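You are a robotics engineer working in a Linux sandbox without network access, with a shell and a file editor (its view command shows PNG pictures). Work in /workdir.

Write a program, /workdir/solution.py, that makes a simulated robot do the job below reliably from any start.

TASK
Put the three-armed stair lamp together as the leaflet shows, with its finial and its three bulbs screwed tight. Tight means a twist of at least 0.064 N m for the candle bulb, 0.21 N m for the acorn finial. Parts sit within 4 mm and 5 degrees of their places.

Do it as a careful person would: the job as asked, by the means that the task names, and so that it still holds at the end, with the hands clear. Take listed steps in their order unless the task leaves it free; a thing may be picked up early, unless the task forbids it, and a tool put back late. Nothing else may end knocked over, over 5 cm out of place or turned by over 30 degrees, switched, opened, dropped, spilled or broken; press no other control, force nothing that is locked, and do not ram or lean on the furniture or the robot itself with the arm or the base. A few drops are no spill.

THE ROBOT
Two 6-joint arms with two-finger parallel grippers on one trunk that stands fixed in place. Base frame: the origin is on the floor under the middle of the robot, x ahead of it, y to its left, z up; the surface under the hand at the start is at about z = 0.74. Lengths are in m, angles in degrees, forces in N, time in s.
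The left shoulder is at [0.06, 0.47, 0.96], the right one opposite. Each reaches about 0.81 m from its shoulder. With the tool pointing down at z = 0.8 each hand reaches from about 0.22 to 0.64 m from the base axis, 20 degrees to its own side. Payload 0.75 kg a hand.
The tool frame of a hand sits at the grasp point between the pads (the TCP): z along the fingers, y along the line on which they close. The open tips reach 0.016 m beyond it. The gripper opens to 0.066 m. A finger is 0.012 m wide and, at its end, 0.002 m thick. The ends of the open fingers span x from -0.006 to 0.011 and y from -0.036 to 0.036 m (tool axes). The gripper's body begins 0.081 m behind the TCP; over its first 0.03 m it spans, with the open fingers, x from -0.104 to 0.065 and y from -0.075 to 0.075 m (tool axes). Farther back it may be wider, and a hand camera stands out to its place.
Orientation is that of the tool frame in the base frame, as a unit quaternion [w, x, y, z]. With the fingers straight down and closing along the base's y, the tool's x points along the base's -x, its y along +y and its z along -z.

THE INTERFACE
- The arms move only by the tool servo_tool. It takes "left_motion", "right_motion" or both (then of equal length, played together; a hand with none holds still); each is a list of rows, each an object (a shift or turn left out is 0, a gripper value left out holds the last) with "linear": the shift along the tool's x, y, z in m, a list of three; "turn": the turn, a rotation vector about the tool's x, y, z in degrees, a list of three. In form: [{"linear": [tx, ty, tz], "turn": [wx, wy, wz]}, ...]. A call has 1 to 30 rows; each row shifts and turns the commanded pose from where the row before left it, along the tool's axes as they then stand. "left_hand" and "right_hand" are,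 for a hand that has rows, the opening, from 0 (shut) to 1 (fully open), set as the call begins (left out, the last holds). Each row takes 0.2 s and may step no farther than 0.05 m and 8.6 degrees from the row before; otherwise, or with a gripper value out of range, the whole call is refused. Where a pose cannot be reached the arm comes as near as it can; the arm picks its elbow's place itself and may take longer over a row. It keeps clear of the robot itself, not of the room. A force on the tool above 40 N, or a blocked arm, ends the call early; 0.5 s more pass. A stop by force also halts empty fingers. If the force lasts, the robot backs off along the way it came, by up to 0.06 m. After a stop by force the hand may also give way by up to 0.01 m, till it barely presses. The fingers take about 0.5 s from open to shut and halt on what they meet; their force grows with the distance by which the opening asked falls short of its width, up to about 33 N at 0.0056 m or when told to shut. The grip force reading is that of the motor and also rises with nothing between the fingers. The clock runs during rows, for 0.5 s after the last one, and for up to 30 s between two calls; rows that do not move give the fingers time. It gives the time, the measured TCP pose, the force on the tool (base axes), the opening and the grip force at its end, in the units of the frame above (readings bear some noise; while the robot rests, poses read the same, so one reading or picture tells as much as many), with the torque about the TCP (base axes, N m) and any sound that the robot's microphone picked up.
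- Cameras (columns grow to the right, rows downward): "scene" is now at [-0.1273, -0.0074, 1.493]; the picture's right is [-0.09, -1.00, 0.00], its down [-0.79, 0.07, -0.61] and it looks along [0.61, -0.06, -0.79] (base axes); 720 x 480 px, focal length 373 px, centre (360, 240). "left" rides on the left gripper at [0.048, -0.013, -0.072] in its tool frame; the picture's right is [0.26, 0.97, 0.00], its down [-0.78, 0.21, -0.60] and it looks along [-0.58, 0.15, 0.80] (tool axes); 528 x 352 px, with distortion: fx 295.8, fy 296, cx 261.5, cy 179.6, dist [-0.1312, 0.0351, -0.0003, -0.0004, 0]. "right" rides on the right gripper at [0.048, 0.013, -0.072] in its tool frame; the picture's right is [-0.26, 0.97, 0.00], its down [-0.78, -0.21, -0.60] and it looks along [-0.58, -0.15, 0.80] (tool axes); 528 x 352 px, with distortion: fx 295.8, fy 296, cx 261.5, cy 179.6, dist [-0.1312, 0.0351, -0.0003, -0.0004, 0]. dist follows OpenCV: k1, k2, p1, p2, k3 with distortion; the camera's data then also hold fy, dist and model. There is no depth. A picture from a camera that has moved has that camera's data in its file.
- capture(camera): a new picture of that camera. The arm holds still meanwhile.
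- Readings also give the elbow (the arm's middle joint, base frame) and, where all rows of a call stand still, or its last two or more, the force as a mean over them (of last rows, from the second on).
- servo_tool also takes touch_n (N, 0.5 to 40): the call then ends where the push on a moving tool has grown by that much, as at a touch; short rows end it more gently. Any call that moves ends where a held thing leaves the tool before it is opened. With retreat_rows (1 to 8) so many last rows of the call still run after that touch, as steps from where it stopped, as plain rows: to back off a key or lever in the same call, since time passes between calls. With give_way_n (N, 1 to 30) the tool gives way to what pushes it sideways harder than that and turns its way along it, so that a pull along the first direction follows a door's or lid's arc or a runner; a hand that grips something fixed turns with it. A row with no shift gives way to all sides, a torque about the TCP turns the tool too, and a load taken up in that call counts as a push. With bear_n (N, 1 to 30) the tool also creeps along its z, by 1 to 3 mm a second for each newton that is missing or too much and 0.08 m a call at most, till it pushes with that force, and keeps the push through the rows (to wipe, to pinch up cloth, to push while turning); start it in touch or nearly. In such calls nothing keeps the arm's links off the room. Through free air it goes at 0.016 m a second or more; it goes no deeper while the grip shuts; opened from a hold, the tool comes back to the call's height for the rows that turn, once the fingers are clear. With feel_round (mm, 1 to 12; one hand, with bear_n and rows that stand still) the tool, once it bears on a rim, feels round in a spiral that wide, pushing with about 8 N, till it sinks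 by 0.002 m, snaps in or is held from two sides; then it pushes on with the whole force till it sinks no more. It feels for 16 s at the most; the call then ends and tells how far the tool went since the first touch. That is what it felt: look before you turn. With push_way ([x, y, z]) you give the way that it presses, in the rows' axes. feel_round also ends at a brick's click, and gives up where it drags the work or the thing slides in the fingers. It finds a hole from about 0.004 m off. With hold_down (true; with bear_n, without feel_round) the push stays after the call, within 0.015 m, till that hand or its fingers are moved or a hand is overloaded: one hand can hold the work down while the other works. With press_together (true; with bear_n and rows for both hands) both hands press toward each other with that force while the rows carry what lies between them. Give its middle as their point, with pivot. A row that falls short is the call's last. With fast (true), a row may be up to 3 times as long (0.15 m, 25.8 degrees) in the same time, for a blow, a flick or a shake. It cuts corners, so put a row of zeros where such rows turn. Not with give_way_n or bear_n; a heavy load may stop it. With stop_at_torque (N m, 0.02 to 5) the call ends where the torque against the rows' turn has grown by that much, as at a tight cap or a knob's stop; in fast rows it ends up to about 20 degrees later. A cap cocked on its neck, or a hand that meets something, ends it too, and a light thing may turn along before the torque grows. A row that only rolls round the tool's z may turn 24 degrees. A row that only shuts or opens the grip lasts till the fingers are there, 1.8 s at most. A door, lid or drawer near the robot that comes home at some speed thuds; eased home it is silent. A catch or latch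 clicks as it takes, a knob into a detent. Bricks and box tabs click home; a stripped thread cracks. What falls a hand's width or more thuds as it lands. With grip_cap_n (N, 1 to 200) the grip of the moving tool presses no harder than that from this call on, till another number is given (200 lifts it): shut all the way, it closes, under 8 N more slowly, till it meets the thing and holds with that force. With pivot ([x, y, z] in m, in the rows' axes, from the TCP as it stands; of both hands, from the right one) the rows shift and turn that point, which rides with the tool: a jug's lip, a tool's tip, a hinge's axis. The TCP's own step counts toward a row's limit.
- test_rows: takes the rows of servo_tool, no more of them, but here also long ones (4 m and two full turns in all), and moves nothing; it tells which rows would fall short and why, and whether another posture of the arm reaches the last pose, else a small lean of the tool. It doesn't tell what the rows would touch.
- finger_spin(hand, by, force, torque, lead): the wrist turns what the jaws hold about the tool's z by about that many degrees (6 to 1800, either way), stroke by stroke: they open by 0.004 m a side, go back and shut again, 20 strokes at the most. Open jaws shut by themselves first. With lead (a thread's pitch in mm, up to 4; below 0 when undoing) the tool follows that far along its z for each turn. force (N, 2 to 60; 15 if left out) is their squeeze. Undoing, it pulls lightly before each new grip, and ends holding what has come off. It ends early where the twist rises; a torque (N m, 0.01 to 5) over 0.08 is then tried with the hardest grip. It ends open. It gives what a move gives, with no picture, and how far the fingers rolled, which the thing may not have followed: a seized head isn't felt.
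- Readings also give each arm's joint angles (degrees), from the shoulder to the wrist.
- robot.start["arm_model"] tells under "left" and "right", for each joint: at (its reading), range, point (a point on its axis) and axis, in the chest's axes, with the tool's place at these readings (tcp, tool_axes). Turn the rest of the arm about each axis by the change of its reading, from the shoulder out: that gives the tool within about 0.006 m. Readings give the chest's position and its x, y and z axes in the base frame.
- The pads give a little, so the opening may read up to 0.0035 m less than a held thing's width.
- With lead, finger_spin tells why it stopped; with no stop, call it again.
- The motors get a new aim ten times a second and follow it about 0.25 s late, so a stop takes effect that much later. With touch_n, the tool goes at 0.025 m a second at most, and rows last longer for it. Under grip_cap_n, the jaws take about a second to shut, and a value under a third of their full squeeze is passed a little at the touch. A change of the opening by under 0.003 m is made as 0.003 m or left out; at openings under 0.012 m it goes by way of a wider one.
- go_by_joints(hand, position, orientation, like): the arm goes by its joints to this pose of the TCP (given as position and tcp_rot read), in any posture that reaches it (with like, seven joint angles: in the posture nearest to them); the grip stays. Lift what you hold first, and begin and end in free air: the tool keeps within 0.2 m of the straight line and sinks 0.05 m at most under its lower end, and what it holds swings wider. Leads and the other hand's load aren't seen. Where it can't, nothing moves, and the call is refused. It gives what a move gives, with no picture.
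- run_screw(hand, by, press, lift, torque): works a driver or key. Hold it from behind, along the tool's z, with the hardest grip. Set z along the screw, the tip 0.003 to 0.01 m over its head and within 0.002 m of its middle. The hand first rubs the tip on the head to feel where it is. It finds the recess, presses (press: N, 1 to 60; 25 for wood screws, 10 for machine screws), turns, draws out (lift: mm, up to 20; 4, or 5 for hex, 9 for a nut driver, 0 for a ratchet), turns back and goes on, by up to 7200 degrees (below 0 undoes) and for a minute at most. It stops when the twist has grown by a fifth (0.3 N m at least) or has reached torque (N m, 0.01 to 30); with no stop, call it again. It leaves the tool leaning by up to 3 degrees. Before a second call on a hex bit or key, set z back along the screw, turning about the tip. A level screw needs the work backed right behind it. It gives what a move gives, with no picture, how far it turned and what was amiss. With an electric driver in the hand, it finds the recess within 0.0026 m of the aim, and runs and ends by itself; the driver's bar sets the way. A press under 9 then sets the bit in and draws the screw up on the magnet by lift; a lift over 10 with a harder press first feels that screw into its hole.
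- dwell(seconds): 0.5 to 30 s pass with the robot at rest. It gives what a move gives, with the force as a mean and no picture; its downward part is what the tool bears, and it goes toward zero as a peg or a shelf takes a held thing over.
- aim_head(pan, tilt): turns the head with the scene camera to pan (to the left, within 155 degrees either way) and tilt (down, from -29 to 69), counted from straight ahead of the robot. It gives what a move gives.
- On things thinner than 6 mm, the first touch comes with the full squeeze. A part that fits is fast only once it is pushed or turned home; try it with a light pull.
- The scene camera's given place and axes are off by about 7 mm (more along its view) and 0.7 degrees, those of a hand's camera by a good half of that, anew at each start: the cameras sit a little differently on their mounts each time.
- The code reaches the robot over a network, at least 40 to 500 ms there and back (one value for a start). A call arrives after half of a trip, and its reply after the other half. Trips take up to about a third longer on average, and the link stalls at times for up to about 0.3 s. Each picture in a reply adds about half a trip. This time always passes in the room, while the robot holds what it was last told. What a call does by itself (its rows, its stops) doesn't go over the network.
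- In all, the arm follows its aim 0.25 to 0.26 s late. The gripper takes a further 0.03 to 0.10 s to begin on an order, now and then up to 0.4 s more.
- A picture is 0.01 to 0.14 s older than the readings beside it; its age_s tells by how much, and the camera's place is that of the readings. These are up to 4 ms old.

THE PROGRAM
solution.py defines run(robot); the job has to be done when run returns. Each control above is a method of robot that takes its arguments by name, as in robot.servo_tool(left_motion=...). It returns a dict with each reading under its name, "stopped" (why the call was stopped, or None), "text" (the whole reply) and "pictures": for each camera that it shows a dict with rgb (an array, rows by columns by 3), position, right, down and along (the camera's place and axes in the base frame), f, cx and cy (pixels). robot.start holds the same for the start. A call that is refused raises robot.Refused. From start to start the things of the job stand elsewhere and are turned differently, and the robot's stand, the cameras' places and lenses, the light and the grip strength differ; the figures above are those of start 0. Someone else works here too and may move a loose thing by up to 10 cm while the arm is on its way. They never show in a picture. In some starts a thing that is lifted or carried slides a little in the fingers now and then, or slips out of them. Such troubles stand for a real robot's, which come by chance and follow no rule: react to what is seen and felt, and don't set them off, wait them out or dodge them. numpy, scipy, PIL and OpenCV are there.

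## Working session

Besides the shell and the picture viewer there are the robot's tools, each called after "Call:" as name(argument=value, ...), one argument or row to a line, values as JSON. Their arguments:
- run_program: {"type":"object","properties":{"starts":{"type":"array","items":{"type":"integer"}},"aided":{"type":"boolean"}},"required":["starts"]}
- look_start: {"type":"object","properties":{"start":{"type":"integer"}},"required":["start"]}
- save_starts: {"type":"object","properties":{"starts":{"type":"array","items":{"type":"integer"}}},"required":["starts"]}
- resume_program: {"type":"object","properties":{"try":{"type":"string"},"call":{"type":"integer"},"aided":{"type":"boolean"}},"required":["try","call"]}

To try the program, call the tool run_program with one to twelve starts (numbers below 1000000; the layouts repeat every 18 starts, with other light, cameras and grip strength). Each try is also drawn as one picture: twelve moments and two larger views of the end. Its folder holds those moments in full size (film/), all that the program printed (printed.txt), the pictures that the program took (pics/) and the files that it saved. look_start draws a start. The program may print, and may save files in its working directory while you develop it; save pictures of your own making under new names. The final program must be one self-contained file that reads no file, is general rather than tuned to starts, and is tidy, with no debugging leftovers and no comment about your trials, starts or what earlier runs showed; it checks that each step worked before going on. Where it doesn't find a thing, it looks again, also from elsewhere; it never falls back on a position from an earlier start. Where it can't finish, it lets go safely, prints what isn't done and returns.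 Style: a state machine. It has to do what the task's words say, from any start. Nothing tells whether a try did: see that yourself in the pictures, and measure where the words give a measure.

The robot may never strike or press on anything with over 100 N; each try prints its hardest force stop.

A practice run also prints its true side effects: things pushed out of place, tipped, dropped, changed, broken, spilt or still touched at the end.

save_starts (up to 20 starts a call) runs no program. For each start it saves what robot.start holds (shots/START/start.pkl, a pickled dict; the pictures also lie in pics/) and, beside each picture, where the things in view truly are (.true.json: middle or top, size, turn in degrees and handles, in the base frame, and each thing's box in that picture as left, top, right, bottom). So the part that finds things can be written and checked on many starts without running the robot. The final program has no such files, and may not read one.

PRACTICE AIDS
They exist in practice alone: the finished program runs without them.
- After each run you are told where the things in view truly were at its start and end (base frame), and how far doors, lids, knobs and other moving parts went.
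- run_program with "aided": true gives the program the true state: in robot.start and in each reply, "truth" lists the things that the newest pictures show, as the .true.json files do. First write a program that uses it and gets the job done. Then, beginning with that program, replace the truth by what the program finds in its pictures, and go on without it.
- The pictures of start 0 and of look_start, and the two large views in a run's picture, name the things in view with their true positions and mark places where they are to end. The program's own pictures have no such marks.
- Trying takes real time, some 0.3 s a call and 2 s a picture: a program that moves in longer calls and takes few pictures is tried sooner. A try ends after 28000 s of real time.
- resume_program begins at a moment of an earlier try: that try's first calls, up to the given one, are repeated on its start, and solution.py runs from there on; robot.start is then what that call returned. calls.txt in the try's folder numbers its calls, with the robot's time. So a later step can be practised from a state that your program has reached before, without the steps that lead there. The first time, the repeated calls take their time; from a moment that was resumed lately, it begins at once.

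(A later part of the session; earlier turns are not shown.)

```bash
cd /workdir && cat src/h_world.py src/f_belief.py
```

```text
# ---------------------------------------------------------------- the robot among the things

class Head:
    """The scene camera's pose as the robot gives it."""

    def __init__(self, picture):
        self.T = from_picture(picture)

    @staticmethod
    def jacobian():
        return np.zeros((6, Belief.SIZE))


class World:
    """All that is known about the robot and the table, kept up to date from pictures."""

    SEEN = 0.5

    def __init__(self, robot):
        self.robot, self.belief, self.rng = robot, Belief(), np.random.default_rng(0)
        self.kinds, self.open_fingers = catalogue(), Shape(finger_solids())
        self.lamp_room = Shape([Lathe([(0, 0), (160, 0), (160, 150), (0, 150)], BRASS)], 8 * MM)
        self.hands = [Hand(self.belief, self.call, robot.start, name) for name in ('left', 'right')]
        self.head = Head(robot.start['pictures']['scene'])
        self.eye = Body(self.belief, np.eye(4), self.head)
        self.eye.loosen(0.6, (5, 5, 9), self.eye.T)
        self.things = [Thing(self.belief, kind) for kind in self.kinds.values() for _ in range(kind.count)]
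        self.table_colours, self.table_sides, self.mirages = {}, None, []

    def call(self, tool, **arguments):
        try:
            reply = getattr(self.robot, tool)(**arguments)
        except self.robot.Refused as refusal:
            raise Refusal(f'{tool} was refused: {refusal}') from None
        if 'left_position' in reply:
            for hand in self.hands:
                hand.read(reply)
        return reply

    def all(self, name):
        return [thing for thing in self.things if thing.kind.name == name]

    def known(self, but=()):
        return [thing for thing in self.things if thing.known and thing not in but]

    def on_table(self, points):
        """How far each point (x, y) lies inside the table's edge."""
        return -(points @ self.table_sides[:, :2].T + self.table_sides[:, 2]).max(-1)

    # -- looking

    def find_table(self, view):
        """Takes the table's outline from the green that a view from the head shows."""
        green = cv2.morphologyEx((view.share[..., GREEN] > 0.6).astype(np.uint8), cv2.MORPH_OPEN, np.ones((5, 5)))
        _, patches, sizes, _ = cv2.connectedComponentsWithStats(green)
        pixels = np.argwhere(patches == 1 + np.argmax(sizes[1:, cv2.CC_STAT_AREA]))[:, ::-1]
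        outline = cv2.convexHull(pixels.astype(np.int32))[:, 0]
        self.table_sides = ConvexHull(view.on_level(outline, TABLE_Z)[:, :2]).equations

    def table_in(self, view):
        """The pixels of a view that look down on the table, well inside its edge."""
        pixels = np.mgrid[0:view.width:4, 0:view.height:4].T
        inside = self.on_table(view.on_level(pixels, TABLE_Z)[..., :2]) > 15 * MM
        return cv2.resize(inside.astype(np.uint8), (view.width, view.height), interpolation=cv2.INTER_NEAREST) > 0

    def picture(self, hand=None):
        """A new view from a hand's camera, or from the head."""
        name, camera = (hand.name, hand.camera) if hand else ('scene', self.eye)
        picture = self.call('capture', camera=name)['pictures'][name]
        if hand:
            hand.read_picture(picture)
        else:
            self.head.T = from_picture(picture)
        colour = table_colour(picture['rgb'])
        if colour is not None or name not in self.table_colours:
            self.table_colours[name] = np.array([137.0, 150.0, 124.0]) if colour is None else colour
        view = View(picture, camera.T, self.table_colours[name])
        view.camera = camera
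        return view

    def mask_robot(self, view):
        view.robot_depth[:] = 9
        for hand in self.hands:
            if view.camera is not hand.camera:
                for centre, radius in zip(*hand.balls()):
                    view.hide_behind(centre + CUBE * (0.85 * radius + 4 * MM), 1)
                continue
            depths = np.arange(16, -65, -4)
            sections = [[(x, y + hand.opening / MM / 2, z) for x in s[:2] for y in s[2:]]
                        for z, s in zip(depths, map(finger_section, depths))]
            for mirror in (1, -1):
                for piece in zip(sections, sections[1:]):
                    view.hide_behind(apply(hand.T, np.vstack(piece) * (MM, mirror * MM, MM)), 3)

    def find_fingers(self, hand, view):
        """Measures how the camera sits on the hand, from the open fingers in its picture."""
        relation = hand.fingers.against(hand.camera)
        spread = relation @ self.belief.P @ relation.T
        fit = best_fit(view, self.open_fingers, hand.T, spread, [], False, self.rng)
        if fit is None or fit.support < 0.4:
            return False
        self.belief.update(fit.rows @ relation, fit.values, fit.noise())
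        view.T = hand.camera.T
        return True

    def in_front_of(self, view, thing, T):
        """The known things that may hide parts of a thing at pose T."""
        eye, middle = view.T[:3, 3], apply(T, thing.shape.centre)
        way, found = unit(middle - eye), []
        for other in self.known(but=[thing]):
            to = other.middle - eye
            if norm(to - way * np.clip(to @ way, 0, norm(middle - eye))) < other.shape.radius + thing.shape.radius:
                found.append((other.shape, other.T))
        return found

    def measure(self, view, thing, thorough):
        """Fits a thing near where it is believed to be, and learns from that.

        Gives True if it is there, False if it is not, and None if this view cannot tell.
        """
        relation, others = thing.against(view.camera), self.in_front_of(view, thing, thing.T)
        spread, fit, play, merit = relation @ self.belief.P @ relation.T, None, None, -1
        for k, wider in enumerate(thing.plays()[:3 if thorough else 1]):
            tried = best_fit(view, thing.shape, thing.T, spread + wider, others, thing.kind.is_round, self.rng)
            if tried is None:
                return None
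            if tried.support * min(1, tried.edges / max((fit or tried).edges, 1) + 0.2) - 0.025 * k > merit:
                fit, play, merit = tried, wider, tried.support - 0.025 * k
        note_fit(self, view, thing, fit)
        if fit.support < self.SEEN or fit.edges < 20:
            return False if fit.support < 0.35 and fit.edges >= 30 else None
        if self.belief.surprise(fit.rows @ relation, fit.values, fit.noise()) > 25:
            if fit.support < 0.6:
                return None
            self.belief.P[thing.slot, thing.slot] += play + np.outer(fit.step, fit.step)
        self.learn(view, thing, fit)
        return True

    def learn(self, view, thing, fit):
        self.belief.update(fit.rows @ thing.against(view.camera), fit.values, fit.noise())
        view.T = view.camera.T
        if thing.kind.name == 'foot' and not any(arm.in_lamp or arm.grip is not None for arm in self.all('arm')):
            turn, margin = pocket_turn(view, thing.T)
            if abs(turn) > 5 * DEG and margin > 0.03:
                say('pockets turned', turn / DEG, margin)
                thing.local = thing.local @ rz(turn)
                thing.loosen(3 * UP, 0, thing.T)

    def look(self, hand=None, first=()):
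        """Takes a picture and measures all that it shows; gives the view, with the outcome for each thing."""
        view = self.picture(hand)
        self.mask_robot(view)
        sizes = {}
        for thing in self.known():
            middle = apply(inv(view.T), thing.middle)
            size = view.focal[0] * thing.shape.radius / norm(middle)
            outside = np.abs(view.project(middle) - view.middle) - view.middle
            if middle[2] > 0 and outside.max() < size and (hand is None or norm(middle) < 0.45 or thing in first):
                sizes[thing] = size
        view.outcome = {}
        for thing in sorted(sizes, key=lambda t: (t.kind.name == 'leaflet', t in first, -sizes[t])):
            view.outcome[thing] = seen = self.measure(view, thing, thing in first)
            if seen is not None:
                thing.misses = 0 if seen else thing.misses + 1
        return view

    # -- keeping clear

    @staticmethod
    def gaps(centres, radii, obstacles, limit):
        """For each set of balls, its least distance from the obstacles (shape, pose), up to limit."""
        least = np.full(len(centres), limit)
        for shape, T in obstacles:
            offset = centres - apply(T, shape.centre)
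            near = np.einsum('kni,kni->kn', offset, offset) < (shape.radius + radii + limit) ** 2
            sets, balls = np.nonzero(near)
            if len(sets):
                np.minimum.at(least, sets, shape.distance(apply(inv(T), centres[sets, balls])) - radii[balls])
        return least

    def obstacles(self, but=()):
        return [(thing.shape, thing.T) for thing in self.known(but)]

    def clearance(self, hand, q, opening, obstacles, limit=30 * MM, others=True, floor=TABLE_Z):
        """For each posture, how far the hand and arm stay from the table, the obstacles and the rest of the robot."""
        frames, gripper = hand.frames(q), gripper_balls(opening)
        limb = limb_balls(frames)
        centres = np.concatenate([apply(frames[-1], gripper[:, :3]), limb], 1)
        radii = np.r_[gripper[:, 3], LIMB_RADII]
        padded = radii + np.where(radii > 16 * MM, 4 * MM, 0)
        least = np.minimum(self.gaps(centres, padded, obstacles, limit), (centres[..., 2] - padded).min(1) - floor)
        bench = np.maximum(centres[:, :len(gripper), 0] - 0.195, centres[:, :len(gripper), 2] - 0.84)
        least = np.minimum(least, (bench - padded[:len(gripper)]).min(1))
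        body = centres[:, :len(BODY_BALLS) - 3, None]
        own = np.linalg.norm(body - limb[:, None], axis=3) - BODY_BALLS[:-3, 3, None] - (LIMB_RADII - 10 * MM)
        least = np.minimum(least, np.where(own.min((1, 2)) < 0, -1, 1))
        if others:
            there, sizes = self.other(hand).balls()
            big, large = radii > 10 * MM, sizes > 10 * MM
            apart = np.linalg.norm(centres[:, big, None] - there[large], axis=3) - radii[big, None] - sizes[large]
            least = np.minimum(least, apart.min((1, 2)) - 40 * MM)
        return least

    def load_clearance(self, thing, poses, obstacles, limit=30 * MM):
        points = apply(poses, thing.shape.skin[:250])
        least = self.gaps(points, np.zeros(points.shape[1]), obstacles, limit)
        return np.minimum(least, points[..., 2].min(1) - TABLE_Z)

    def other(self, hand):
        return self.hands[1 - self.hands.index(hand)]

    # -- travelling

    @property
    def safe_level(self):
        """The height to keep above: while the place of a part is in doubt, it may stand anywhere."""
        return TABLE_Z + 65 * MM * any(thing.kind.is_part and not thing.checked for thing in self.things)

    def room_at(self, hand, q):
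        """How far the hand and its load stay from all else; a load also keeps in from the table's edge."""
        obstacles = self.obstacles(but=[hand.load])
        room = self.clearance(hand, q, hand.opening, obstacles, floor=self.safe_level)
        if hand.load:
            poses = hand.frames(q)[-1] @ hand.load.local
            inside = self.on_table(apply(poses, hand.load.shape.centre[None])[:, 0, :2])
            room = np.min([room, self.load_clearance(hand.load, poses, obstacles), 0.3 * inside], 0)
        return room

    def route(self, hand, goal, margin):
        """Postures that lead to the goal by straight moves of the joints, clear of everything and as low as may be."""
        def between(a, b):
            return np.linspace(a, b, 2 + int(np.abs((b - a) * (0.6, 0.6, 0.5, 0.25, 0.25, 0.12)).sum() / (12 * MM)))

        def free(a, b):
            q = between(a, b)
            tips = hand.frames(q)[-1][:, :3, 3]
            away = np.linalg.norm(tips[:, None] - tips[[0, -1]], axis=2)
            need = np.minimum(margin, (self.room_at(hand, q[[0, -1]]) - 3 * MM + 0.2 * away).min(1))
            return all((self.room_at(hand, q[k::3]) >= need[k::3]).all() for k in range(min(3, len(q))))

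        def raised(q, height):
            for inward in (0, 0.3, 0.7):
                T = hand.frames(q)[-1]
                back = unit((shoulder(hand.side) - T[:3, 3]) * (1, 1, 0))
                higher = hand.posture_near(moved(T, height * (UP + inward * back)), q)
                if within_limits(higher):
                    return higher
            return q

        def exits(q):
            """The posture itself and those straight above it that can be reached from it, by height."""
            found, least = {0: q}, min(self.room_at(hand, q[None])[0], margin) - 3 * MM
            for height in (0.03, 0.06, 0.1, 0.15, 0.22):
                room = self.room_at(hand, between(q, raised(q, height)))
                if room.min() >= least and room[-1] > margin / 2:
                    found[height] = raised(q, height)
            return found

        if free(hand.q, goal):
            return [goal]
        ups, downs = exits(hand.q), exits(goal)
        for up, down in sorted(((up, down) for up in ups for down in downs), key=lambda pair: sum(pair) + max(pair)):
            a, b = ups[up], downs[down]
            over = raised((a + b) / 2, 0.06)
            for stops in [[a, b]] + [[a, over, b]] * bool(self.room_at(hand, over[None])[0] > margin):
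                if all(free(p, q) for p, q in zip(stops, stops[1:])):
                    return stops[not up:] + [goal] * bool(down)
        trees = [[[hand.q] * bool(up) + [a] for up, a in ups.items()],
                 [[goal] * bool(down) + [b] for down, b in downs.items()]]
        for _ in range(150):
            base = raised(hand.q + self.rng.uniform() * (goal - hand.q), self.rng.uniform(0.02, 0.25))
            q = np.clip(base + self.rng.normal(0, (12, 8, 8, 12, 12, 30)) * DEG, JOINT_LOW, JOINT_HIGH)
            if self.room_at(hand, q[None])[0] < margin:
                continue
            joined = []
            for tree in trees:
                nearest = sorted(tree, key=lambda branch: norm(branch[-1] - q))[:2]
                joined.append(next((branch + [q] for branch in nearest if free(branch[-1], q)), None))
                tree += [joined[-1]] if joined[-1] else []
            if all(joined):
                return joined[0][1:] + joined[1][-2::-1]
        return None

    def travel(self, hand, goal):
        """Takes a hand through free air to a posture."""
        stops = self.route(hand, goal, 22 * MM) or self.route(hand, goal, 10 * MM)
        if stops is None:
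            raise Trouble(f'no free way for the {hand.name} hand')
        for before, stop in zip([hand.q] + stops, stops):
            legs = int(np.ceil(np.abs((stop - before) * (1, 1, 1, 0.5, 0.7, 0.3)).max() / (40 * DEG)))
            for leg in range(1, legs + 1):
                q = before + (stop - before) * leg / legs
                if leg == legs or abs(q[4]) > 8 * DEG:
                    hand.jump(q)

    def park(self, hand):
        """Takes a hand out of the other's way and out of the head's view."""
        if np.abs(hand.q - PARKED).max() > 8 * DEG:
            self.travel(hand, PARKED)

    def viewpoints(self, hand, point, but=()):
        """Postures from which a hand's camera has a point in view between its fingers, as (cost, hand, posture)."""
        yaw, pitch, distance = np.meshgrid(np.arange(0, 360, 22.5) * DEG, np.array([-15, 0, 15, 30, 45]) * DEG,
                                           (0.19, 0.24, 0.3))
        tools, distance = tool_facing(yaw.ravel(), pitch.ravel()), distance.ravel()
        cameras = tools @ hand.camera.local
        sight = cameras[:, :3, :3] @ unit((0.03 * hand.side, -0.17, 1))
        eyes = point - distance[:, None] * sight
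        tools[:, :3, 3] = eyes - cameras[:, :3, 3]
        q = hand.postures(tools)[:, 0]
        cost = 0.3 * strain(q) + 25 * distance + (np.arccos(-sight[:, 2]) / (15 * DEG) - 2.2) ** 2 + 0.2 * np.abs(q - hand.q).sum(1)
        live = np.flatnonzero(np.isfinite(cost))
        room = self.clearance(hand, q[live], FULL_OPENING, self.obstacles(), others=False, floor=self.safe_level)
        live = live[room > 25 * MM]
        for shape, T in self.obstacles(but):
            into = inv(T)
            cost[live] += 5 * shape.blocks(np.tile(apply(into, point), (len(live), 1)), apply(into, eyes[live]), 0.01)
        return [(cost[k], hand, q[k]) for k in live]

    def go_and_see(self, point, but=(), vary=0):
        """Takes the camera that is best placed for it to a view of a point; gives its hand, or None."""
        views = [view for hand in self.hands for view in self.viewpoints(hand, point, but)]
        views.sort(key=lambda view: view[0] + self.rng.uniform(0, 2 * min(vary, 3)))
        for _, hand, q in views[:4]:
            self.park(self.other(hand))
            if self.route(hand, q, 22 * MM):
                self.travel(hand, q)
                if hand.opening < FULL_OPENING - 4 * MM:
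                    hand.set_opening(FULL_OPENING)
                return hand
        return None


# ---------------------------------------------------------------- what is believed, and how firmly

class Belief:
    """A Kalman filter over the errors of arms, cameras and things. Each owner has six entries in it."""

    SIZE = 6 * 32

    def __init__(self):
        self.owners = []
        self.P = np.zeros((self.SIZE, self.SIZE))

    def enrol(self, owner):
        self.owners.append(owner)
        return slice(6 * len(self.owners) - 6, 6 * len(self.owners))

    def surprise(self, H, values, noise):
        return float(values @ np.linalg.solve(H @ self.P @ H.T + noise, values))

    def update(self, H, values, noise):
        HP = H @ self.P
        gain = np.linalg.solve(HP @ H.T + noise, HP).T
        self.P -= gain @ HP
        self.P = (self.P + self.P.T) / 2
        for owner, step in zip(self.owners, (gain @ values).reshape(-1, 6)):
            owner.correct(step)

    def fade(self, slot, kept):
        self.P[slot] *= kept
        self.P[:, slot] *= kept


class Angles:
    """Errors of an arm's six joints."""

    def __init__(self, belief, degrees):
        self.belief, self.slot = belief, belief.enrol(self)
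        self.value, self.variance = np.zeros(6), np.diag((np.array(degrees) * DEG) ** 2)
        belief.P[self.slot, self.slot] = self.variance

    def correct(self, step):
        self.value = self.value + step

    def fade(self, kept):
        self.value = self.value * kept
        self.belief.fade(self.slot, kept)
        self.belief.P[self.slot, self.slot] += (1 - kept ** 2) * self.variance


class Body:
    """Something with an uncertain pose on a parent: a hand, another body, or None for the room."""

    def __init__(self, belief, local, parent=None):
        self.belief, self.slot = belief, belief.enrol(self)
        self.local, self.parent = local, parent

    @property
    def T(self):
        return self.local if self.parent is None else self.parent.T @ self.local

    def jacobian(self):
        """Its small step in the base frame, per entry of the belief."""
        J = np.zeros((6, Belief.SIZE)) if self.parent is None else self.parent.jacobian()
        J[:, self.slot] += adjoint(self.T)
        return J

    def against(self, other):
        """Its small step in its own frame as seen from another, per entry of the belief."""
        return adjoint(inv(self.T)) @ (self.jacobian() - (0 if other is None else other.jacobian()))

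    def correct(self, step):
        self.local = self.local @ twist(step)

    def covariance(self, degrees, millimetres, frame):
        """The covariance, in its own frame, of turns and shifts of these sizes along a frame's axes."""
        root = adjoint(inv(self.T) @ frame) * np.r_[np.ones(3) * degrees * DEG, np.ones(3) * millimetres * MM]
        return root @ root.T

    def loosen(self, degrees, millimetres, frame):
        self.belief.P[self.slot, self.slot] += self.covariance(degrees, millimetres, frame)

    def put(self, local, parent=None):
        """Sets the pose anew, as certain and unrelated to all else."""
        self.local, self.parent = local, parent
        self.belief.fade(self.slot, 0)

    def pass_to(self, parent):
        """Changes the parent; the pose and what is known about it stay."""
        J, P, T = self.against(parent), self.belief.P, self.T
        P[self.slot] = J @ P
        P[:, self.slot] = P @ J.T
        self.local, self.parent = T if parent is None else inv(parent.T) @ T, parent

    def pull(self, goal, degrees, millimetres, frame, other=None):
        """Takes in that it lies at the goal pose, this closely along a frame's axes, as seen from another."""
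        error = np.r_[np.ones(3) * degrees * DEG, np.ones(3) * millimetres * MM]
        H = adjoint(inv(frame) @ self.T) @ self.against(other)
        self.belief.update(H, untwist(inv(frame) @ goal @ inv(self.T) @ frame), np.diag(error ** 2))


class Thing(Body):
    """A part of the lamp, a holder or the leaflet."""

    def __init__(self, belief, kind):
        super().__init__(belief, np.eye(4))
        self.kind, self.shape = kind, kind.shape
        self.known = self.checked = self.done = False
        self.misses = self.troubles = self.turns = 0
        self.seat = self.grip = None

    @property
    def place(self):
        return Place(self.local, self.parent, self.seat.depth if self.seat else 0.0, gate=0.0)

    @property
    def in_lamp(self):
        return self.known and self.seat is not None and self.seat.in_lamp

    @property
    def doubtful(self):
        """Whether it needs a close look: a part that has had none, or a thing that pictures keep missing."""
        return (self.kind.is_part and not self.checked) or (self.misses >= 3 and not self.in_lamp)

    @property
    def spins_idly(self):
        """Whether a screwed part has been given far more turns than its thread has."""
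        return (self.turns - 2.5) * self.kind.lead * MM > 1.5 * self.kind.thread

    def plays(self):
        """Covariances of ever larger moves that it may have made unnoticed."""
        if self.grip is not None:
            frame = pose(self.parent.T[:3, :3], apply(self.T, self.grip))
            return [self.covariance(size * np.array([0.4, 1, 0.4]), size * np.array([0.4, 0.1, 0.4]), frame)
                    for size in (2, 6, 15)]
        return [self.covariance(degrees, millimetres, self.level_frame)
                for degrees, millimetres in ((1, 1), (np.array([3, 3, 6]), 4))]

    @property
    def middle(self):
        return apply(self.T, self.shape.centre)

    @property
    def level_frame(self):
        return shift(*self.middle)
```

```bash
cd /workdir && cat dev/aid.py exp/main.py dev/resume.sh dev/off.py build.sh; ls runs | tail -20; ls runs/018_start54 | head -40
```

```text
# ---- development aids
NAMES = {'lamp foot': 'foot', 'lamp arm': 'arm', 'fluted shade': 'shade', 'hub cover': 'cover', 'turned column': 'column',
         'candle bulb': 'bulb', 'acorn finial': 'finial', 'bulb holder': 'bulb holder', 'arm holder': 'arm holder',
         'leaflet': 'leaflet'}
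NOTES = []


def say(*words):
    NOTES.append(('say', len(REC.calls), ' '.join(str(np.round(w, 2)) if isinstance(w, (float, np.ndarray)) else str(w) for w in words)))


def note_fit(self, view, thing, fit):
    if fit is not None:
        J = thing.against(view.camera)
        c = adjoint(inv(thing.level_frame) @ thing.T)
        NOTES.append(('fit', len(REC.calls), self.things.index(thing), thing.kind.name, fit.support, fit.edges, c @ fit.step,
                      np.sqrt(np.diag(c @ J @ self.belief.P @ J.T @ c.T)), inv(view.T) @ fit.T))


_look = World.look


def _look_noted(self, hand=None, first=()):
    view = _look(self, hand, first)
    NOTES.append(('look', len(REC.calls), hand.name if hand else 'scene', view.T.copy(),
                  [(i, t.kind.name, t.T.copy(), view.outcome.get(t, '-')) for i, t in enumerate(self.things) if t.known],
                  [(h.T.copy(), h.opening, h.offset.value.copy()) for h in self.hands]))
    return view


World.look = _look_noted


def dev_run(robot, main):
    global REC
    import traceback
    np.set_printoptions(precision=2, suppress=True, linewidth=200)
    REC = Recorder(robot)
    try:
        main(REC)
    except Exception:
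        say(traceback.format_exc())
        print(traceback.format_exc().splitlines()[-1][:200])
    finally:
        REC.save(notes=NOTES)


def _fake_module():
    import sys, types
    m = types.ModuleType(__name__); m.__dict__.update(globals()); sys.modules[__name__] = m


def checkpoint(obj, w):
    import pickle, io
    _fake_module()
    names = {id(w.robot): ('robot', ''), id(w.open_fingers): ('fingers', '')}
    for k, kind in w.kinds.items():
        names[id(kind)], names[id(kind.shape)] = ('kind', k), ('shape', k)
    class P(pickle.Pickler):
        def persistent_id(self, o): return names.get(id(o))
    with open(f'ckpt_{len(REC.calls) + RESUMED_AT}.pkl', 'wb') as f:
        P(f).dump(obj)


RESUMED_AT, RESUME = 0, None


def restore(robot):
    import pickle, io, base64, zlib
    _fake_module()
    kinds, fingers = catalogue(), Shape(finger_solids())
    class U(pickle.Unpickler):
        def persistent_load(self, k):
            return robot if k[0] == 'robot' else fingers if k[0] == 'fingers' else kinds[k[1]] if k[0] == 'kind' else kinds[k[1]].shape
        def find_class(self, module, name):
            return globals()[name] if name in globals() and not module.startswith(('numpy', 'builtins')) else super().find_class(module, name)
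    return U(io.BytesIO(zlib.decompress(base64.b64decode(RESUME)))).load()


def truth_near(thing):
    t = next((c[2]['truth'] for c in REC.calls[::-1] if c[0] == 'capture' and 'truth' in c[2]), [])
    return [(x['centre'], x['yaw'], x['tilt'], x['foot_top_z']) for x in t if NAMES.get(x['name']) == thing.kind.name and norm(x['centre'] - thing.middle) < .04]


def force(hand):
    return next(np.array(c[2][hand.name + '_contact_force']) for c in REC.calls[::-1] if c[0] != 'capture')


def _setting_say(self, what):
    say(' ', what, np.r_[self.off, self.height] / MM, 'virtual', (self.place.T[:3, :3].T @ (apply(self.hand.frames(self.hand.rest)[-1], self.peg) - self.spot(0))) / MM,
        'tilt', log(self.spin.T @ (inv(self.place.T) @ self.thing.T)[:3, :3]) / DEG, 'F', force(self.hand), 'e', round(self.hand.effort, 1))


Setting.say = _setting_say


_choose = Assembly.choose_job


def choose_job(self):
    if not any(t.doubtful or not t.known for t in self.parts):
        checkpoint(self, self.world)
    return _choose(self)


Assembly.choose_job = choose_job
Assembly.MOST_SETBACKS = 8


def main(robot):
    job = restore(robot) if RESUME else Assembly(robot)
    job.run(job.choose_job if RESUME else job.get_ready)


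def run(robot):
    dev_run(robot, main)
#!/bin/bash
# resume.sh RUN CALL : append that checkpoint to the dev solution.py
python3 - "$1" "$2" <<'P'
import sys,glob,base64,zlib
d=glob.glob(f'/workdir/runs/*{sys.argv[1]}')[-1]
b=base64.b64encode(zlib.compress(open(f'{d}/ckpt_{sys.argv[2]}.pkl','rb').read())).decode()
open('/workdir/solution.py','a').write(f'\nRESUMED_AT, RESUME = {sys.argv[2]}, "{b}"\n')
P
# exec this: offline access to the sources and to checkpoints.  job=load('016_start39',170)
import glob,pickle,io,sys,types,time
exec(''.join(open(f).read() for f in sorted(glob.glob('/workdir/src/*.py'))))
np.set_printoptions(precision=2,suppress=True,linewidth=200)
def say(*a): print(*[np.round(w,2) if isinstance(w,(float,np.ndarray)) else w for w in a])
def note_fit(*a): pass
def truth_near(*a): return ''
Setting.say=lambda *a: None
KINDS=catalogue(); FINGERS=Shape(finger_solids())
def rundir(run): return glob.glob(f'/workdir/runs/*{run}')[-1]
def log_of(run): return pickle.load(open(rundir(run)+'/log.pkl','rb'))
def load(run,call):
    class U(pickle.Unpickler):
        def persistent_load(self,k): return None if k[0]=='robot' else FINGERS if k[0]=='fingers' else KINDS[k[1]] if k[0]=='kind' else KINDS[k[1]].shape
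        def find_class(self,module,name): return globals()[name] if name in globals() and not module.startswith(('numpy','builtins')) else super().find_class(module,name)
    return U(open(f'{rundir(run)}/ckpt_{call}.pkl','rb')).load()

NAMES = {'lamp foot': 'foot', 'lamp arm': 'arm', 'fluted shade': 'shade', 'hub cover': 'cover', 'turned column': 'column',
         'candle bulb': 'bulb', 'acorn finial': 'finial', 'bulb holder': 'bulb holder', 'arm holder': 'arm holder',
         'leaflet': 'leaflet'}


def pic_files(run):
    import os
    d=rundir(run); L=log_of(run)
    return dict(zip([i+1 for i,c in enumerate(L['calls']) if c[0]=='capture'],[f for f in sorted(glob.glob(d+'/pics/*.png'),key=lambda f:int(os.path.basename(f).split('_')[0])) if not os.path.basename(f).startswith('000')]))

_W={}
def scene_at(run,call):
    """(world, view, truth) as believed at a look of a run; hands are posed roughly"""
    import copy
    L=log_of(run); n=next(n for n in L['notes'] if n[0]=='look' and n[1]==call); files=pic_files(run)
    class R: start=L['start']; Refused=Exception
    global catalogue
    catalogue=lambda: KINDS
    if run not in _W: _W[run]=World(R)
    w=_W[run]
    def view_of(n):
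        cam=n[2]; p=dict(L['calls'][n[1]-1][2]['pictures'][cam]); p['rgb']=cv2.imread(files[n[1]])[:,:,::-1]
        c=table_colour(p['rgb']); v=View(p,n[3],np.array([137.,150,124]) if c is None else c); return v
    if w.table_sides is None: w.find_table(view_of(next(n for n in L['notes'] if n[0]=='look')))
    r=next(c[2] for c in L['calls'][:call][::-1] if c[0]!='capture' and not isinstance(c[2],str))
    for h,(T,o,off) in zip(w.hands,n[5]):
        h.read(r); h.offset.value=off.copy(); h.play.value*=0; h.base.local=np.eye(4); h.base.local=T@inv(h.T)
    v=view_of(n); v.camera=w.eye if n[2]=='scene' else w.hands[n[2]=='right'].camera
    v.camera.local=inv(v.camera.parent.T)@v.T
    w.belief.P*=0
    for t in w.things: t.known=False; t.put(np.eye(4))
    for i,name,T,o in n[4]: w.things[i].known=True; w.things[i].put(T)
    v.camera.loosen(0.3,2,v.T)
    w.mask_robot(v)
    return w,v,L['calls'][call-1][2].get('truth',[])

def draw(v,shape,T,im,col):
    for x,y in Contour(v,shape,T,(),spacing=3).found: im[int(y+.5),int(x+.5)]=col

def montage(ims,cols,scale=1,path='/workdir/tmp/a.png'):
    h,w=max(i.shape[0] for i in ims),max(i.shape[1] for i in ims); rows=-(-len(ims)//cols); out=np.zeros((rows*h,cols*w,3),np.uint8)
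    for k,i in enumerate(ims): out[k//cols*h:k//cols*h+i.shape[0],k%cols*w:k%cols*w+i.shape[1]]=i
    cv2.imwrite(path,cv2.resize(out[:,:,::-1],None,fx=scale,fy=scale,interpolation=cv2.INTER_AREA if scale<1 else cv2.INTER_CUBIC))
#!/bin/bash
# build.sh [main.py]: development build; without argument the final program (dev-only lines dropped)
cd /workdir
if [ -n "$1" ]; then cat src/*.py dev/rec.py dev/aid.py "$@" > solution.py; else cat src/*.py | grep -vE '^\s*(say|note_fit|self\.say)\(' > solution.py; fi
python3 -m py_compile solution.py && rm -rf __pycache__
014_start30
014_start33
015_start22
015_start31
015_start34
015_start36
016_start36
016_start38
016_start39
016_start41
017_start36
017_start38
017_start39
017_start41
018_start42
018_start43
018_start45
018_start46
018_start47
018_start54
calls.txt
ckpt_115.pkl
ckpt_140.pkl
ckpt_159.pkl
ckpt_225.pkl
ckpt_234.pkl
ckpt_250.pkl
ckpt_289.pkl
ckpt_305.pkl
ckpt_356.pkl
ckpt_378.pkl
ckpt_424.pkl
ckpt_498.pkl
ckpt_51.pkl
ckpt_529.pkl
ckpt_585.pkl
ckpt_596.pkl
ckpt_630.pkl
ckpt_655.pkl
ckpt_690.pkl
ckpt_709.pkl
ckpt_737.pkl
ckpt_767.pkl
ckpt_783.pkl
ckpt_79.pkl
ckpt_822.pkl
ckpt_872.pkl
ckpt_909.pkl
ckpt_939.pkl
ckpt_975.pkl
ckpt_987.pkl
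film
film.png
log.pkl
pics
printed.txt
solution.py
```

```bash
cd /workdir
python3 dev/lg.py 018_start54 500 790 | cut -c1-260 | grep -v "STATE" | head -120; cat dev/rec.py
```

```text
507 settled [ 0.07  0.15  0.16 -0.62  0.28 -0.35]
508 grip 28.1 28.6
510 in hand [-0.02 -0.16  0.18 -0.29 -0.03  0.04] sag [-0.11  1.23  0.37 -0.1  -0.44 -0.28]
510 put finial on foot [337.14  71.69 915.4 ] cost 2.05 [ 79.08  46.14  61.54 -63.16  70.36  94.67]
514   seen [ 3.46 -2.63 43.27] virtual [ 2.63 -2.39 43.01] tilt [ 0.41 -0.13 -0.36] F [ 0.4 -0.5 -0.7] e 0.4
516   seen [-0.43  2.08 25.55] virtual [-0.27  2.23 24.97] tilt [ 0.2  -0.14  0.29] F [-0.6  0.5 -0.3] e 0.4
520   hover [-0.05 -0.06 15.13] virtual [-0.06 -0.06 15.13] tilt [ 0.15 -0.16  0.23] F [ 0.2 -0.5  0.2] e 0.2
521   pressed [-0.41 -0.33  8.58] virtual [ 0.   -0.01  7.73] tilt [ 0.01 -0.52  0.3 ] F [-2.6 -0.6  3.8] e 1.3
522   seen [-0.47 -0.23  8.78] virtual [-0.15 -0.04  7.53] tilt [ 0.09 -0.97  0.38] F [-2.6 -0.6  3.8] e 1.3
523   pressed [-0.34 -0.32  8.3 ] virtual [-0.01 -0.    5.  ] tilt [ 0.07 -1.19  0.37] F [-3.4 -2.5  4.3] e 1.4
524   seen [-0.51 -0.17  8.88] virtual [-0.22  0.11  5.02] tilt [ 0.15 -1.15  0.44] F [-3.4 -2.5  4.3] e 1.4
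528 released True [-1.91  0.18  9.29] 0.34 [([0.341, 0.07, 0.943], -177.0, 0, [0.924, 0.962])]
529 take finial 15 left pitch 0.0 yaw 285.0 cost 0.0 [56.18 28.67 70.01 -3.55 81.57 -0.79]
542 settled [ 0.01  0.73 -0.42  0.12 -0.17 -0.01]
543 spin 360.0 4 None 1.0 [56.23 29.76 70.68 -3.68 80.44 -7.12] [-0.51 -0.29  8.37] 65.9
545 now [-0.2   0.27  7.23] [([0.341, 0.07, 0.941], -173.0, 0, [0.922, 0.96])]
548 spin 360.0 6 None 2.0 [  55.85   29.19   72.46   -2.57   79.04 -109.88] [ 2.05 -0.95 11.41] 65.1
550 now [0.27 0.21 6.17] [([0.341, 0.07, 0.94], -164.0, 0, [0.921, 0.959])]
554 spin 360.0 6 None 3.0 [  56.05   29.05   71.98   -3.44   78.79 -105.8 ] [1.23 1.25 6.56] 65.9
556 now [ 0.33 -0.25  4.98] [([0.342, 0.07, 0.939], -162.0, 0, [0.92, 0.958])]
559 spin 222.0 4 None 3.62 [  56.18   29.9    72.05   -3.61   78.14 -175.09] [ 1.03  2.43 13.54] 65.9
561 now [ 0.03 -0.43  3.93] [([0.342, 0.07, 0.938], -22.0, 0, [0.919, 0.957])]
565 spin 360.0 4 None 4.62 [  56.27   28.57   75.38   -3.9    74.27 -123.52] [ 1.36 -0.11 17.71] 65.5
567 now [-0.03 -0.26  2.94] [([0.342, 0.07, 0.938], 144.0, 0, [0.919, 0.957])]
571 spin 327.0 4 None 5.52 [  56.31   29.78   71.91   -4.09   78.81 -164.78] [0.91 0.37 9.55] 65.9
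573 now [ 0.09 -0.36  1.89] [([0.342, 0.07, 0.936], -174.0, 0, [0.917, 0.955])]
577 spin 360.0 4 None 6.52 [55.96 28.44 72.82 -3.14 77.79 17.04] [ 0.95 -0.15  1.61] 65.7
579 now [ 0.01 -0.35  0.68] [([0.342, 0.07, 0.935], 180.0, 0, [0.916, 0.954])]
582 spin 123.0 2 the grip shut on nothing 6.87 [  55.12   31.88   67.28   -4.13   81.37 -130.68] [-13.83   7.81   2.78] 0.0
582 TROUBLE the finial could not be turned: the grip shut on nothing
585 take finial 15 left pitch 0.0 yaw 270.0 cost 0.01 [ 56.16  28.97  71.05  -3.52  80.23 -15.81]
593 settled [ 0.   -0.18 -0.07  0.1  -0.62  1.17]
594 spin 66.0 3 the twist at the wrist rose to the torque asked for 7.05 [ 55.98  29.16  71.81  -3.7   81.   -88.64] [5.59 1.62 2.25] 43.7
596 take bulb 11 right pitch -52.5 yaw 180.0 cost 2.3 [ 24.46  50.22  77.    44.51  45.39 -97.64]
605 settled [ 0.23 -0.02 -0.11 -0.45  0.24 -0.09]
606 grip 25.2 27.0
608 in hand [-1.45  0.29 -0.44  1.07 -0.92  0.89] sag [ 0.04  1.67  0.23 -0.33  0.37  0.15]
608 put bulb on arm [256.59 145.82 846.4 ] cost 1.49 [ 83.81  45.76  68.81 -61.56  46.15 -94.67]
615   seen [-8.04 -7.73 46.42] virtual [-9.2  -8.74 47.48] tilt [-0.8  -0.13  0.32] F [-0.1  1.4  1.4] e 0.5
617   seen [-0.46 -1.12 21.46] virtual [-2.05 -1.26 21.7 ] tilt [-0.37 -0.12 -0.44] F [ 0.3 -0.1  1. ] e 0.3
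621   hover [ 0.63  0.49 10.03] virtual [ 0.57  0.37 10.04] tilt [-0.81  0.06 -0.36] F [-0.4 -4.   0.2] e 0.4
622   pressed [ 0.19 -1.53  6.01] virtual [0.12 0.02 2.67] tilt [-0.45 -0.45 -0.25] F [-0.2  0.1  2.1] e 0.7
623   seen [ 1.06 -0.92  4.23] virtual [-0.16  0.51  2.77] tilt [-0.7  -0.05 -0.98] F [-0.2  0.1  2.1] e 0.7
624   pressed [-0.96 -0.65  1.49] virtual [ 0.08  0.03 -0.21] tilt [-0.78  0.05 -1.03] F [-0.3 -4.1  1.9] e 0.6
625   seen [ 0.42 -0.28  1.59] virtual [ 0.02  0.47 -0.08] tilt [-0.85  1.15 -1.18] F [-0.3 -4.1  1.9] e 0.6
629 released True [ 0.15 -0.89  1.25] 0.7 [([0.256, 0.148, 0.887], -123.0, 0, [0.85, 0.924])]
630 take bulb 11 left pitch 0.0 yaw 165.0 cost 0.0 [ 60.71  12.25 106.54  -4.98  61.45   3.95]
642 settled [ 0.28  0.42 -0.38  0.6  -0.03 -0.16]
643 spin 360.0 4 None 1.0 [ 60.61  13.2  106.89  -4.24  61.6    4.84] [ 1.33 -1.34  2.16] 38.6
645 now [ 0.03  1.05 -0.29] [([0.255, 0.146, 0.884], -120.0, 0, [0.847, 0.921])]
648 spin 360.0 4 None 2.0 [ 59.19  13.44 107.38  -2.28  60.99   4.16] [4.69 2.99 6.46] 39.5
650 now [ 1.4  -3.07 -3.12] [([0.257, 0.149, 0.882], -119.0, 0, [0.845, 0.919])]
653 spin 44.0 2 the twist at the wrist rose to the torque asked for 2.12 [ 59.25  13.46 105.74  -2.28  62.38  18.4 ] [-0.94 -1.05 -0.96] 39.3
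655 take bulb 12 right pitch -60.0 yaw 180.0 cost 1.92 [ 52.26  25.71 126.92 -46.71  37.89 127.15]
666 settled [ 0.13 -0.12  0.25 -0.77  0.65  0.05]
667 grip 25.4 27.0
669 in hand [-0.01 -0.37  0.01  0.52  0.07  0.6 ] sag [ 0.12  0.77  0.19 -0.07 -0.03  0.27]
669 put bulb on arm [439.5  105.51 849.1 ] cost 1.83 [45.12 52.53 58.38 66.94 42.9  87.21]
673   seen [ 4.11 -1.14 43.89] virtual [ 5.04 -1.7  44.04] tilt [-1.07  0.63 -0.4 ] F [0.5 1.2 0.9] e 0.4
675   seen [ 0.28  0.6  19.02] virtual [ 1.3  -0.36 19.3 ] tilt [-0.34  0.16 -0.12] F [0.8 0.  1.4] e 0.6
681   hover [ 0.64 -0.37  7.58] virtual [ 0.66 -0.28  7.58] tilt [ 0.92  1.07 -0.37] F [ 3.1  3.9 -0.4] e 0.4
682   pressed [0.57 0.14 3.07] virtual [-0.07  0.18  2.88] tilt [ 0.37  0.29 -0.6 ] F [2.9 1.9 0.1] e 0.9
683   seen [ 0.1  -0.79  3.1 ] virtual [ 0.41 -1.61  2.73] tilt [ 0.08  1.09 -0.68] F [2.9 1.9 0.1] e 0.9
684   pressed [ 0.81 -1.49  3.27] virtual [-0.05  0.05 -0.2 ] tilt [-0.09  1.4  -0.56] F [-3.5 -4.7  0.5] e 0.5
685   seen [ 0.08 -0.83  3.2 ] virtual [ 0.07 -0.28 -0.38] tilt [-0.08  1.03 -0.48] F [-3.5 -4.7  0.5] e 0.5
689 released True [ 0.07 -0.87  4.04] 0.4 [([0.439, 0.106, 0.887], -97.0, 0, [0.85, 0.924])]
690 take bulb 12 left pitch 0.0 yaw 300.0 cost 0.0 [45.24 39.47 61.91 -3.82 78.93  3.67]
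700 settled [ 0.12 -0.08 -0.2   0.01  0.25  1.12]
701 spin 360.0 5 None 1.0 [  45.36   40.81   62.1    -3.92   78.91 -113.09] [ 2.19 -0.5   7.72] 38.0
703 now [-0.57  0.92  0.21] [([0.439, 0.106, 0.884], -95.0, 0, [0.847, 0.921])]
707 spin 339.0 6 the twist at the wrist rose to the torque asked for 1.94 [  46.22   40.66   64.9    -5.79   73.81 -105.1 ] [ 2.04  5.   21.76] 65.9
709 take bulb 13 right pitch 90.0 yaw 0.0 cost 0.8 [ 51.54  34.96 100.39   2.25  41.37 -30.3 ]
719 settled [-0.01  0.13 -0.51 -0.57 -0.01 -0.21]
720 grip 25.2 27.0
722 in hand [ 0.08  0.02  0.01 -0.02  0.   -1.13] sag [-0.11  1.43  0.32  0.28  0.38  0.  ]
722 put bulb on None [ 278.29 -200.    750.96] cost 0.61 [ 47.79  26.3  117.5   -5.83  33.65  48.94]
724   seen [ 0.13  2.26 42.62] virtual [-42.12   2.22   4.84] tilt [-1.01 -1.18  0.71] F [ 1.3  1.8 -1.4] e 0.3
726   seen [-0.13  1.03 15.66] virtual [-15.59   0.93  -0.55] tilt [ 0.43 -0.35  0.13] F [-0.2  0.3  0.8] e 0.2
730   hover [0.01 0.31 5.25] virtual [-5.23  0.31  0.56] tilt [ 0.65 -0.28  0.21] F [-0.5  0.5  1.4] e 0.3
731   pressed [ 0.02 -0.15 -0.9 ] virtual [ 1.73  0.   -0.13] tilt [ 0.55 -0.38  0.33] F [-1.5 -1.2  8.2] e 1.5
732   seen [-0.01  0.11 -0.16] virtual [ 0.94  0.17 -0.4 ] tilt [0.59 0.61 0.35] F [-1.5 -1.2  8.2] e 1.5
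736 released True None 86.01 [([0.316, -0.2, 0.753], -98.0, 86, [0.733, 0.773])]
737 take bulb 13 right pitch -45.0 yaw 180.0 cost 2.31 [  33.88   47.53   86.78   22.49   81.67 -159.41]
745 settled [ 0.31  0.   -0.34  0.03 -0.48 -0.22]
746 grip 25.0 27.0
748 in hand [ 0.5  -0.79 -0.39 -0.23  0.4   1.28] sag [ 0.02  1.08  0.66 -0.24 -0.64 -0.19]
748 put bulb on arm [307.44 -33.05 848.1 ] cost 0.89 [ 76.08  41.21  71.7  -42.23  83.23 -68.02]
752   seen [ 0.53 -0.06 27.57] virtual [ 3.49  0.56 28.28] tilt [ 4.84  0.85 -0.66] F [0.3 0.6 0.5] e 0.4
754   seen [ 1.28 -1.69 18.89] virtual [ 3.5  -1.49 19.09] tilt [ 0.46 -1.43  1.34] F [-1.9 -5.6 -0.5] e 0.7
758   hover [-0.26 -0.62 10.02] virtual [ 0.54 -0.98  9.98] tilt [-0.27 -0.15 -0.13] F [-0.5  1.   1. ] e 0.5
759   pressed [0.5  0.65 2.96] virtual [ 0.17 -0.15  2.67] tilt [-0.17 -0.04  0.21] F [0.3 0.  1.8] e 0.5
760   seen [ 0.24 -0.11  3.95] virtual [ 0.76 -0.31  3.72] tilt [1.04 0.62 0.13] F [0.3 0.  1.8] e 0.5
761   pressed [ 2.42  2.15 -1.53] virtual [-0.05 -0.03 -0.21] tilt [ 1.09  0.3  -0.01] F [-0.6 -0.3  4.9] e 1.3
762   seen [ 3.22  0.22 -1.78] virtual [ 1.7  -1.03 -0.85] tilt [ 5.61  2.75 -1.45] F [-0.6 -0.3  4.9] e 1.3
766 released True [ 3.57 -0.54 -1.3 ] 0.87 [([0.312, -0.033, 0.887], 180.0, 0, [0.85, 0.924])]
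767 take bulb 13 left pitch 0.0 yaw 45.0 cost 0.04 [61.06 40.71 59.73  4.36 73.2   1.77]
780 settled [-0.26  0.42  0.07 -0.53  0.11  0.04]
781 spin 220.0 4 the twist at the wrist rose to the torque asked for 0.61 [ 64.37  47.43  52.13  -2.48  77.11 -31.58] [-4.39 -3.43 21.43] 65.9
783 take shade 6 right pitch -37.5 yaw 0.0 cost 0.47 [ 2.94 48.94 74.46  2.51 93.91 -1.32]


# ---- development recorder
import pickle as _pickle


class Recorder:
    def __init__(self, robot):
        self._robot, self.start, self.Refused, self.calls = robot, robot.start, robot.Refused, []

    def __getattr__(self, name):
        def call(**kw):
            try:
                reply = getattr(self._robot, name)(**kw)
            except self.Refused as error:
                self.calls.append((name, kw, str(error)))
                raise
            kept = dict(reply)
            if kept.get('pictures'):
                kept['pictures'] = {c: {**p, 'rgb': None} for c, p in kept['pictures'].items()}
            self.calls.append((name, kw, kept))
            return reply
        return call

    def save(self, **more):
        _pickle.dump(dict(start=self.start, calls=self.calls, **more), open('log.pkl', 'wb'))
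```

```bash
cd /workdir && grep -n "finger_spin" runs/018_start54/calls.txt | cut -c1-400 | head -30; cat runs/018_start54/printed.txt | tail -30 | cut -c1-300
```

```text
543:543 1018.7 s finger_spin
548:548 1073.1 s finger_spin
554:554 1146.0 s finger_spin
559:559 1219.3 s finger_spin
565:565 1296.7 s finger_spin
571:571 1372.4 s finger_spin
577:577 1443.3 s finger_spin
582:582 1473.6 s finger_spin
594:594 1506.3 s finger_spin
643:643 1613.0 s finger_spin
648:648 1650.5 s finger_spin
653:653 1670.4 s finger_spin
701:701 1782.3 s finger_spin
707:707 1882.8 s finger_spin
781:781 2060.7 s finger_spin
Setback: the left hand was stopped: stopped in row 4 (left hand): the held thing left the tool; the commanded pose is now the measured one.
Setback: the left hand has run into something.
Setback: the finial could not be turned: the grip shut on nothing.
Setback: the shade does not sit in its place.
Setback: the shade does not sit in its place.
The lamp is together.
```

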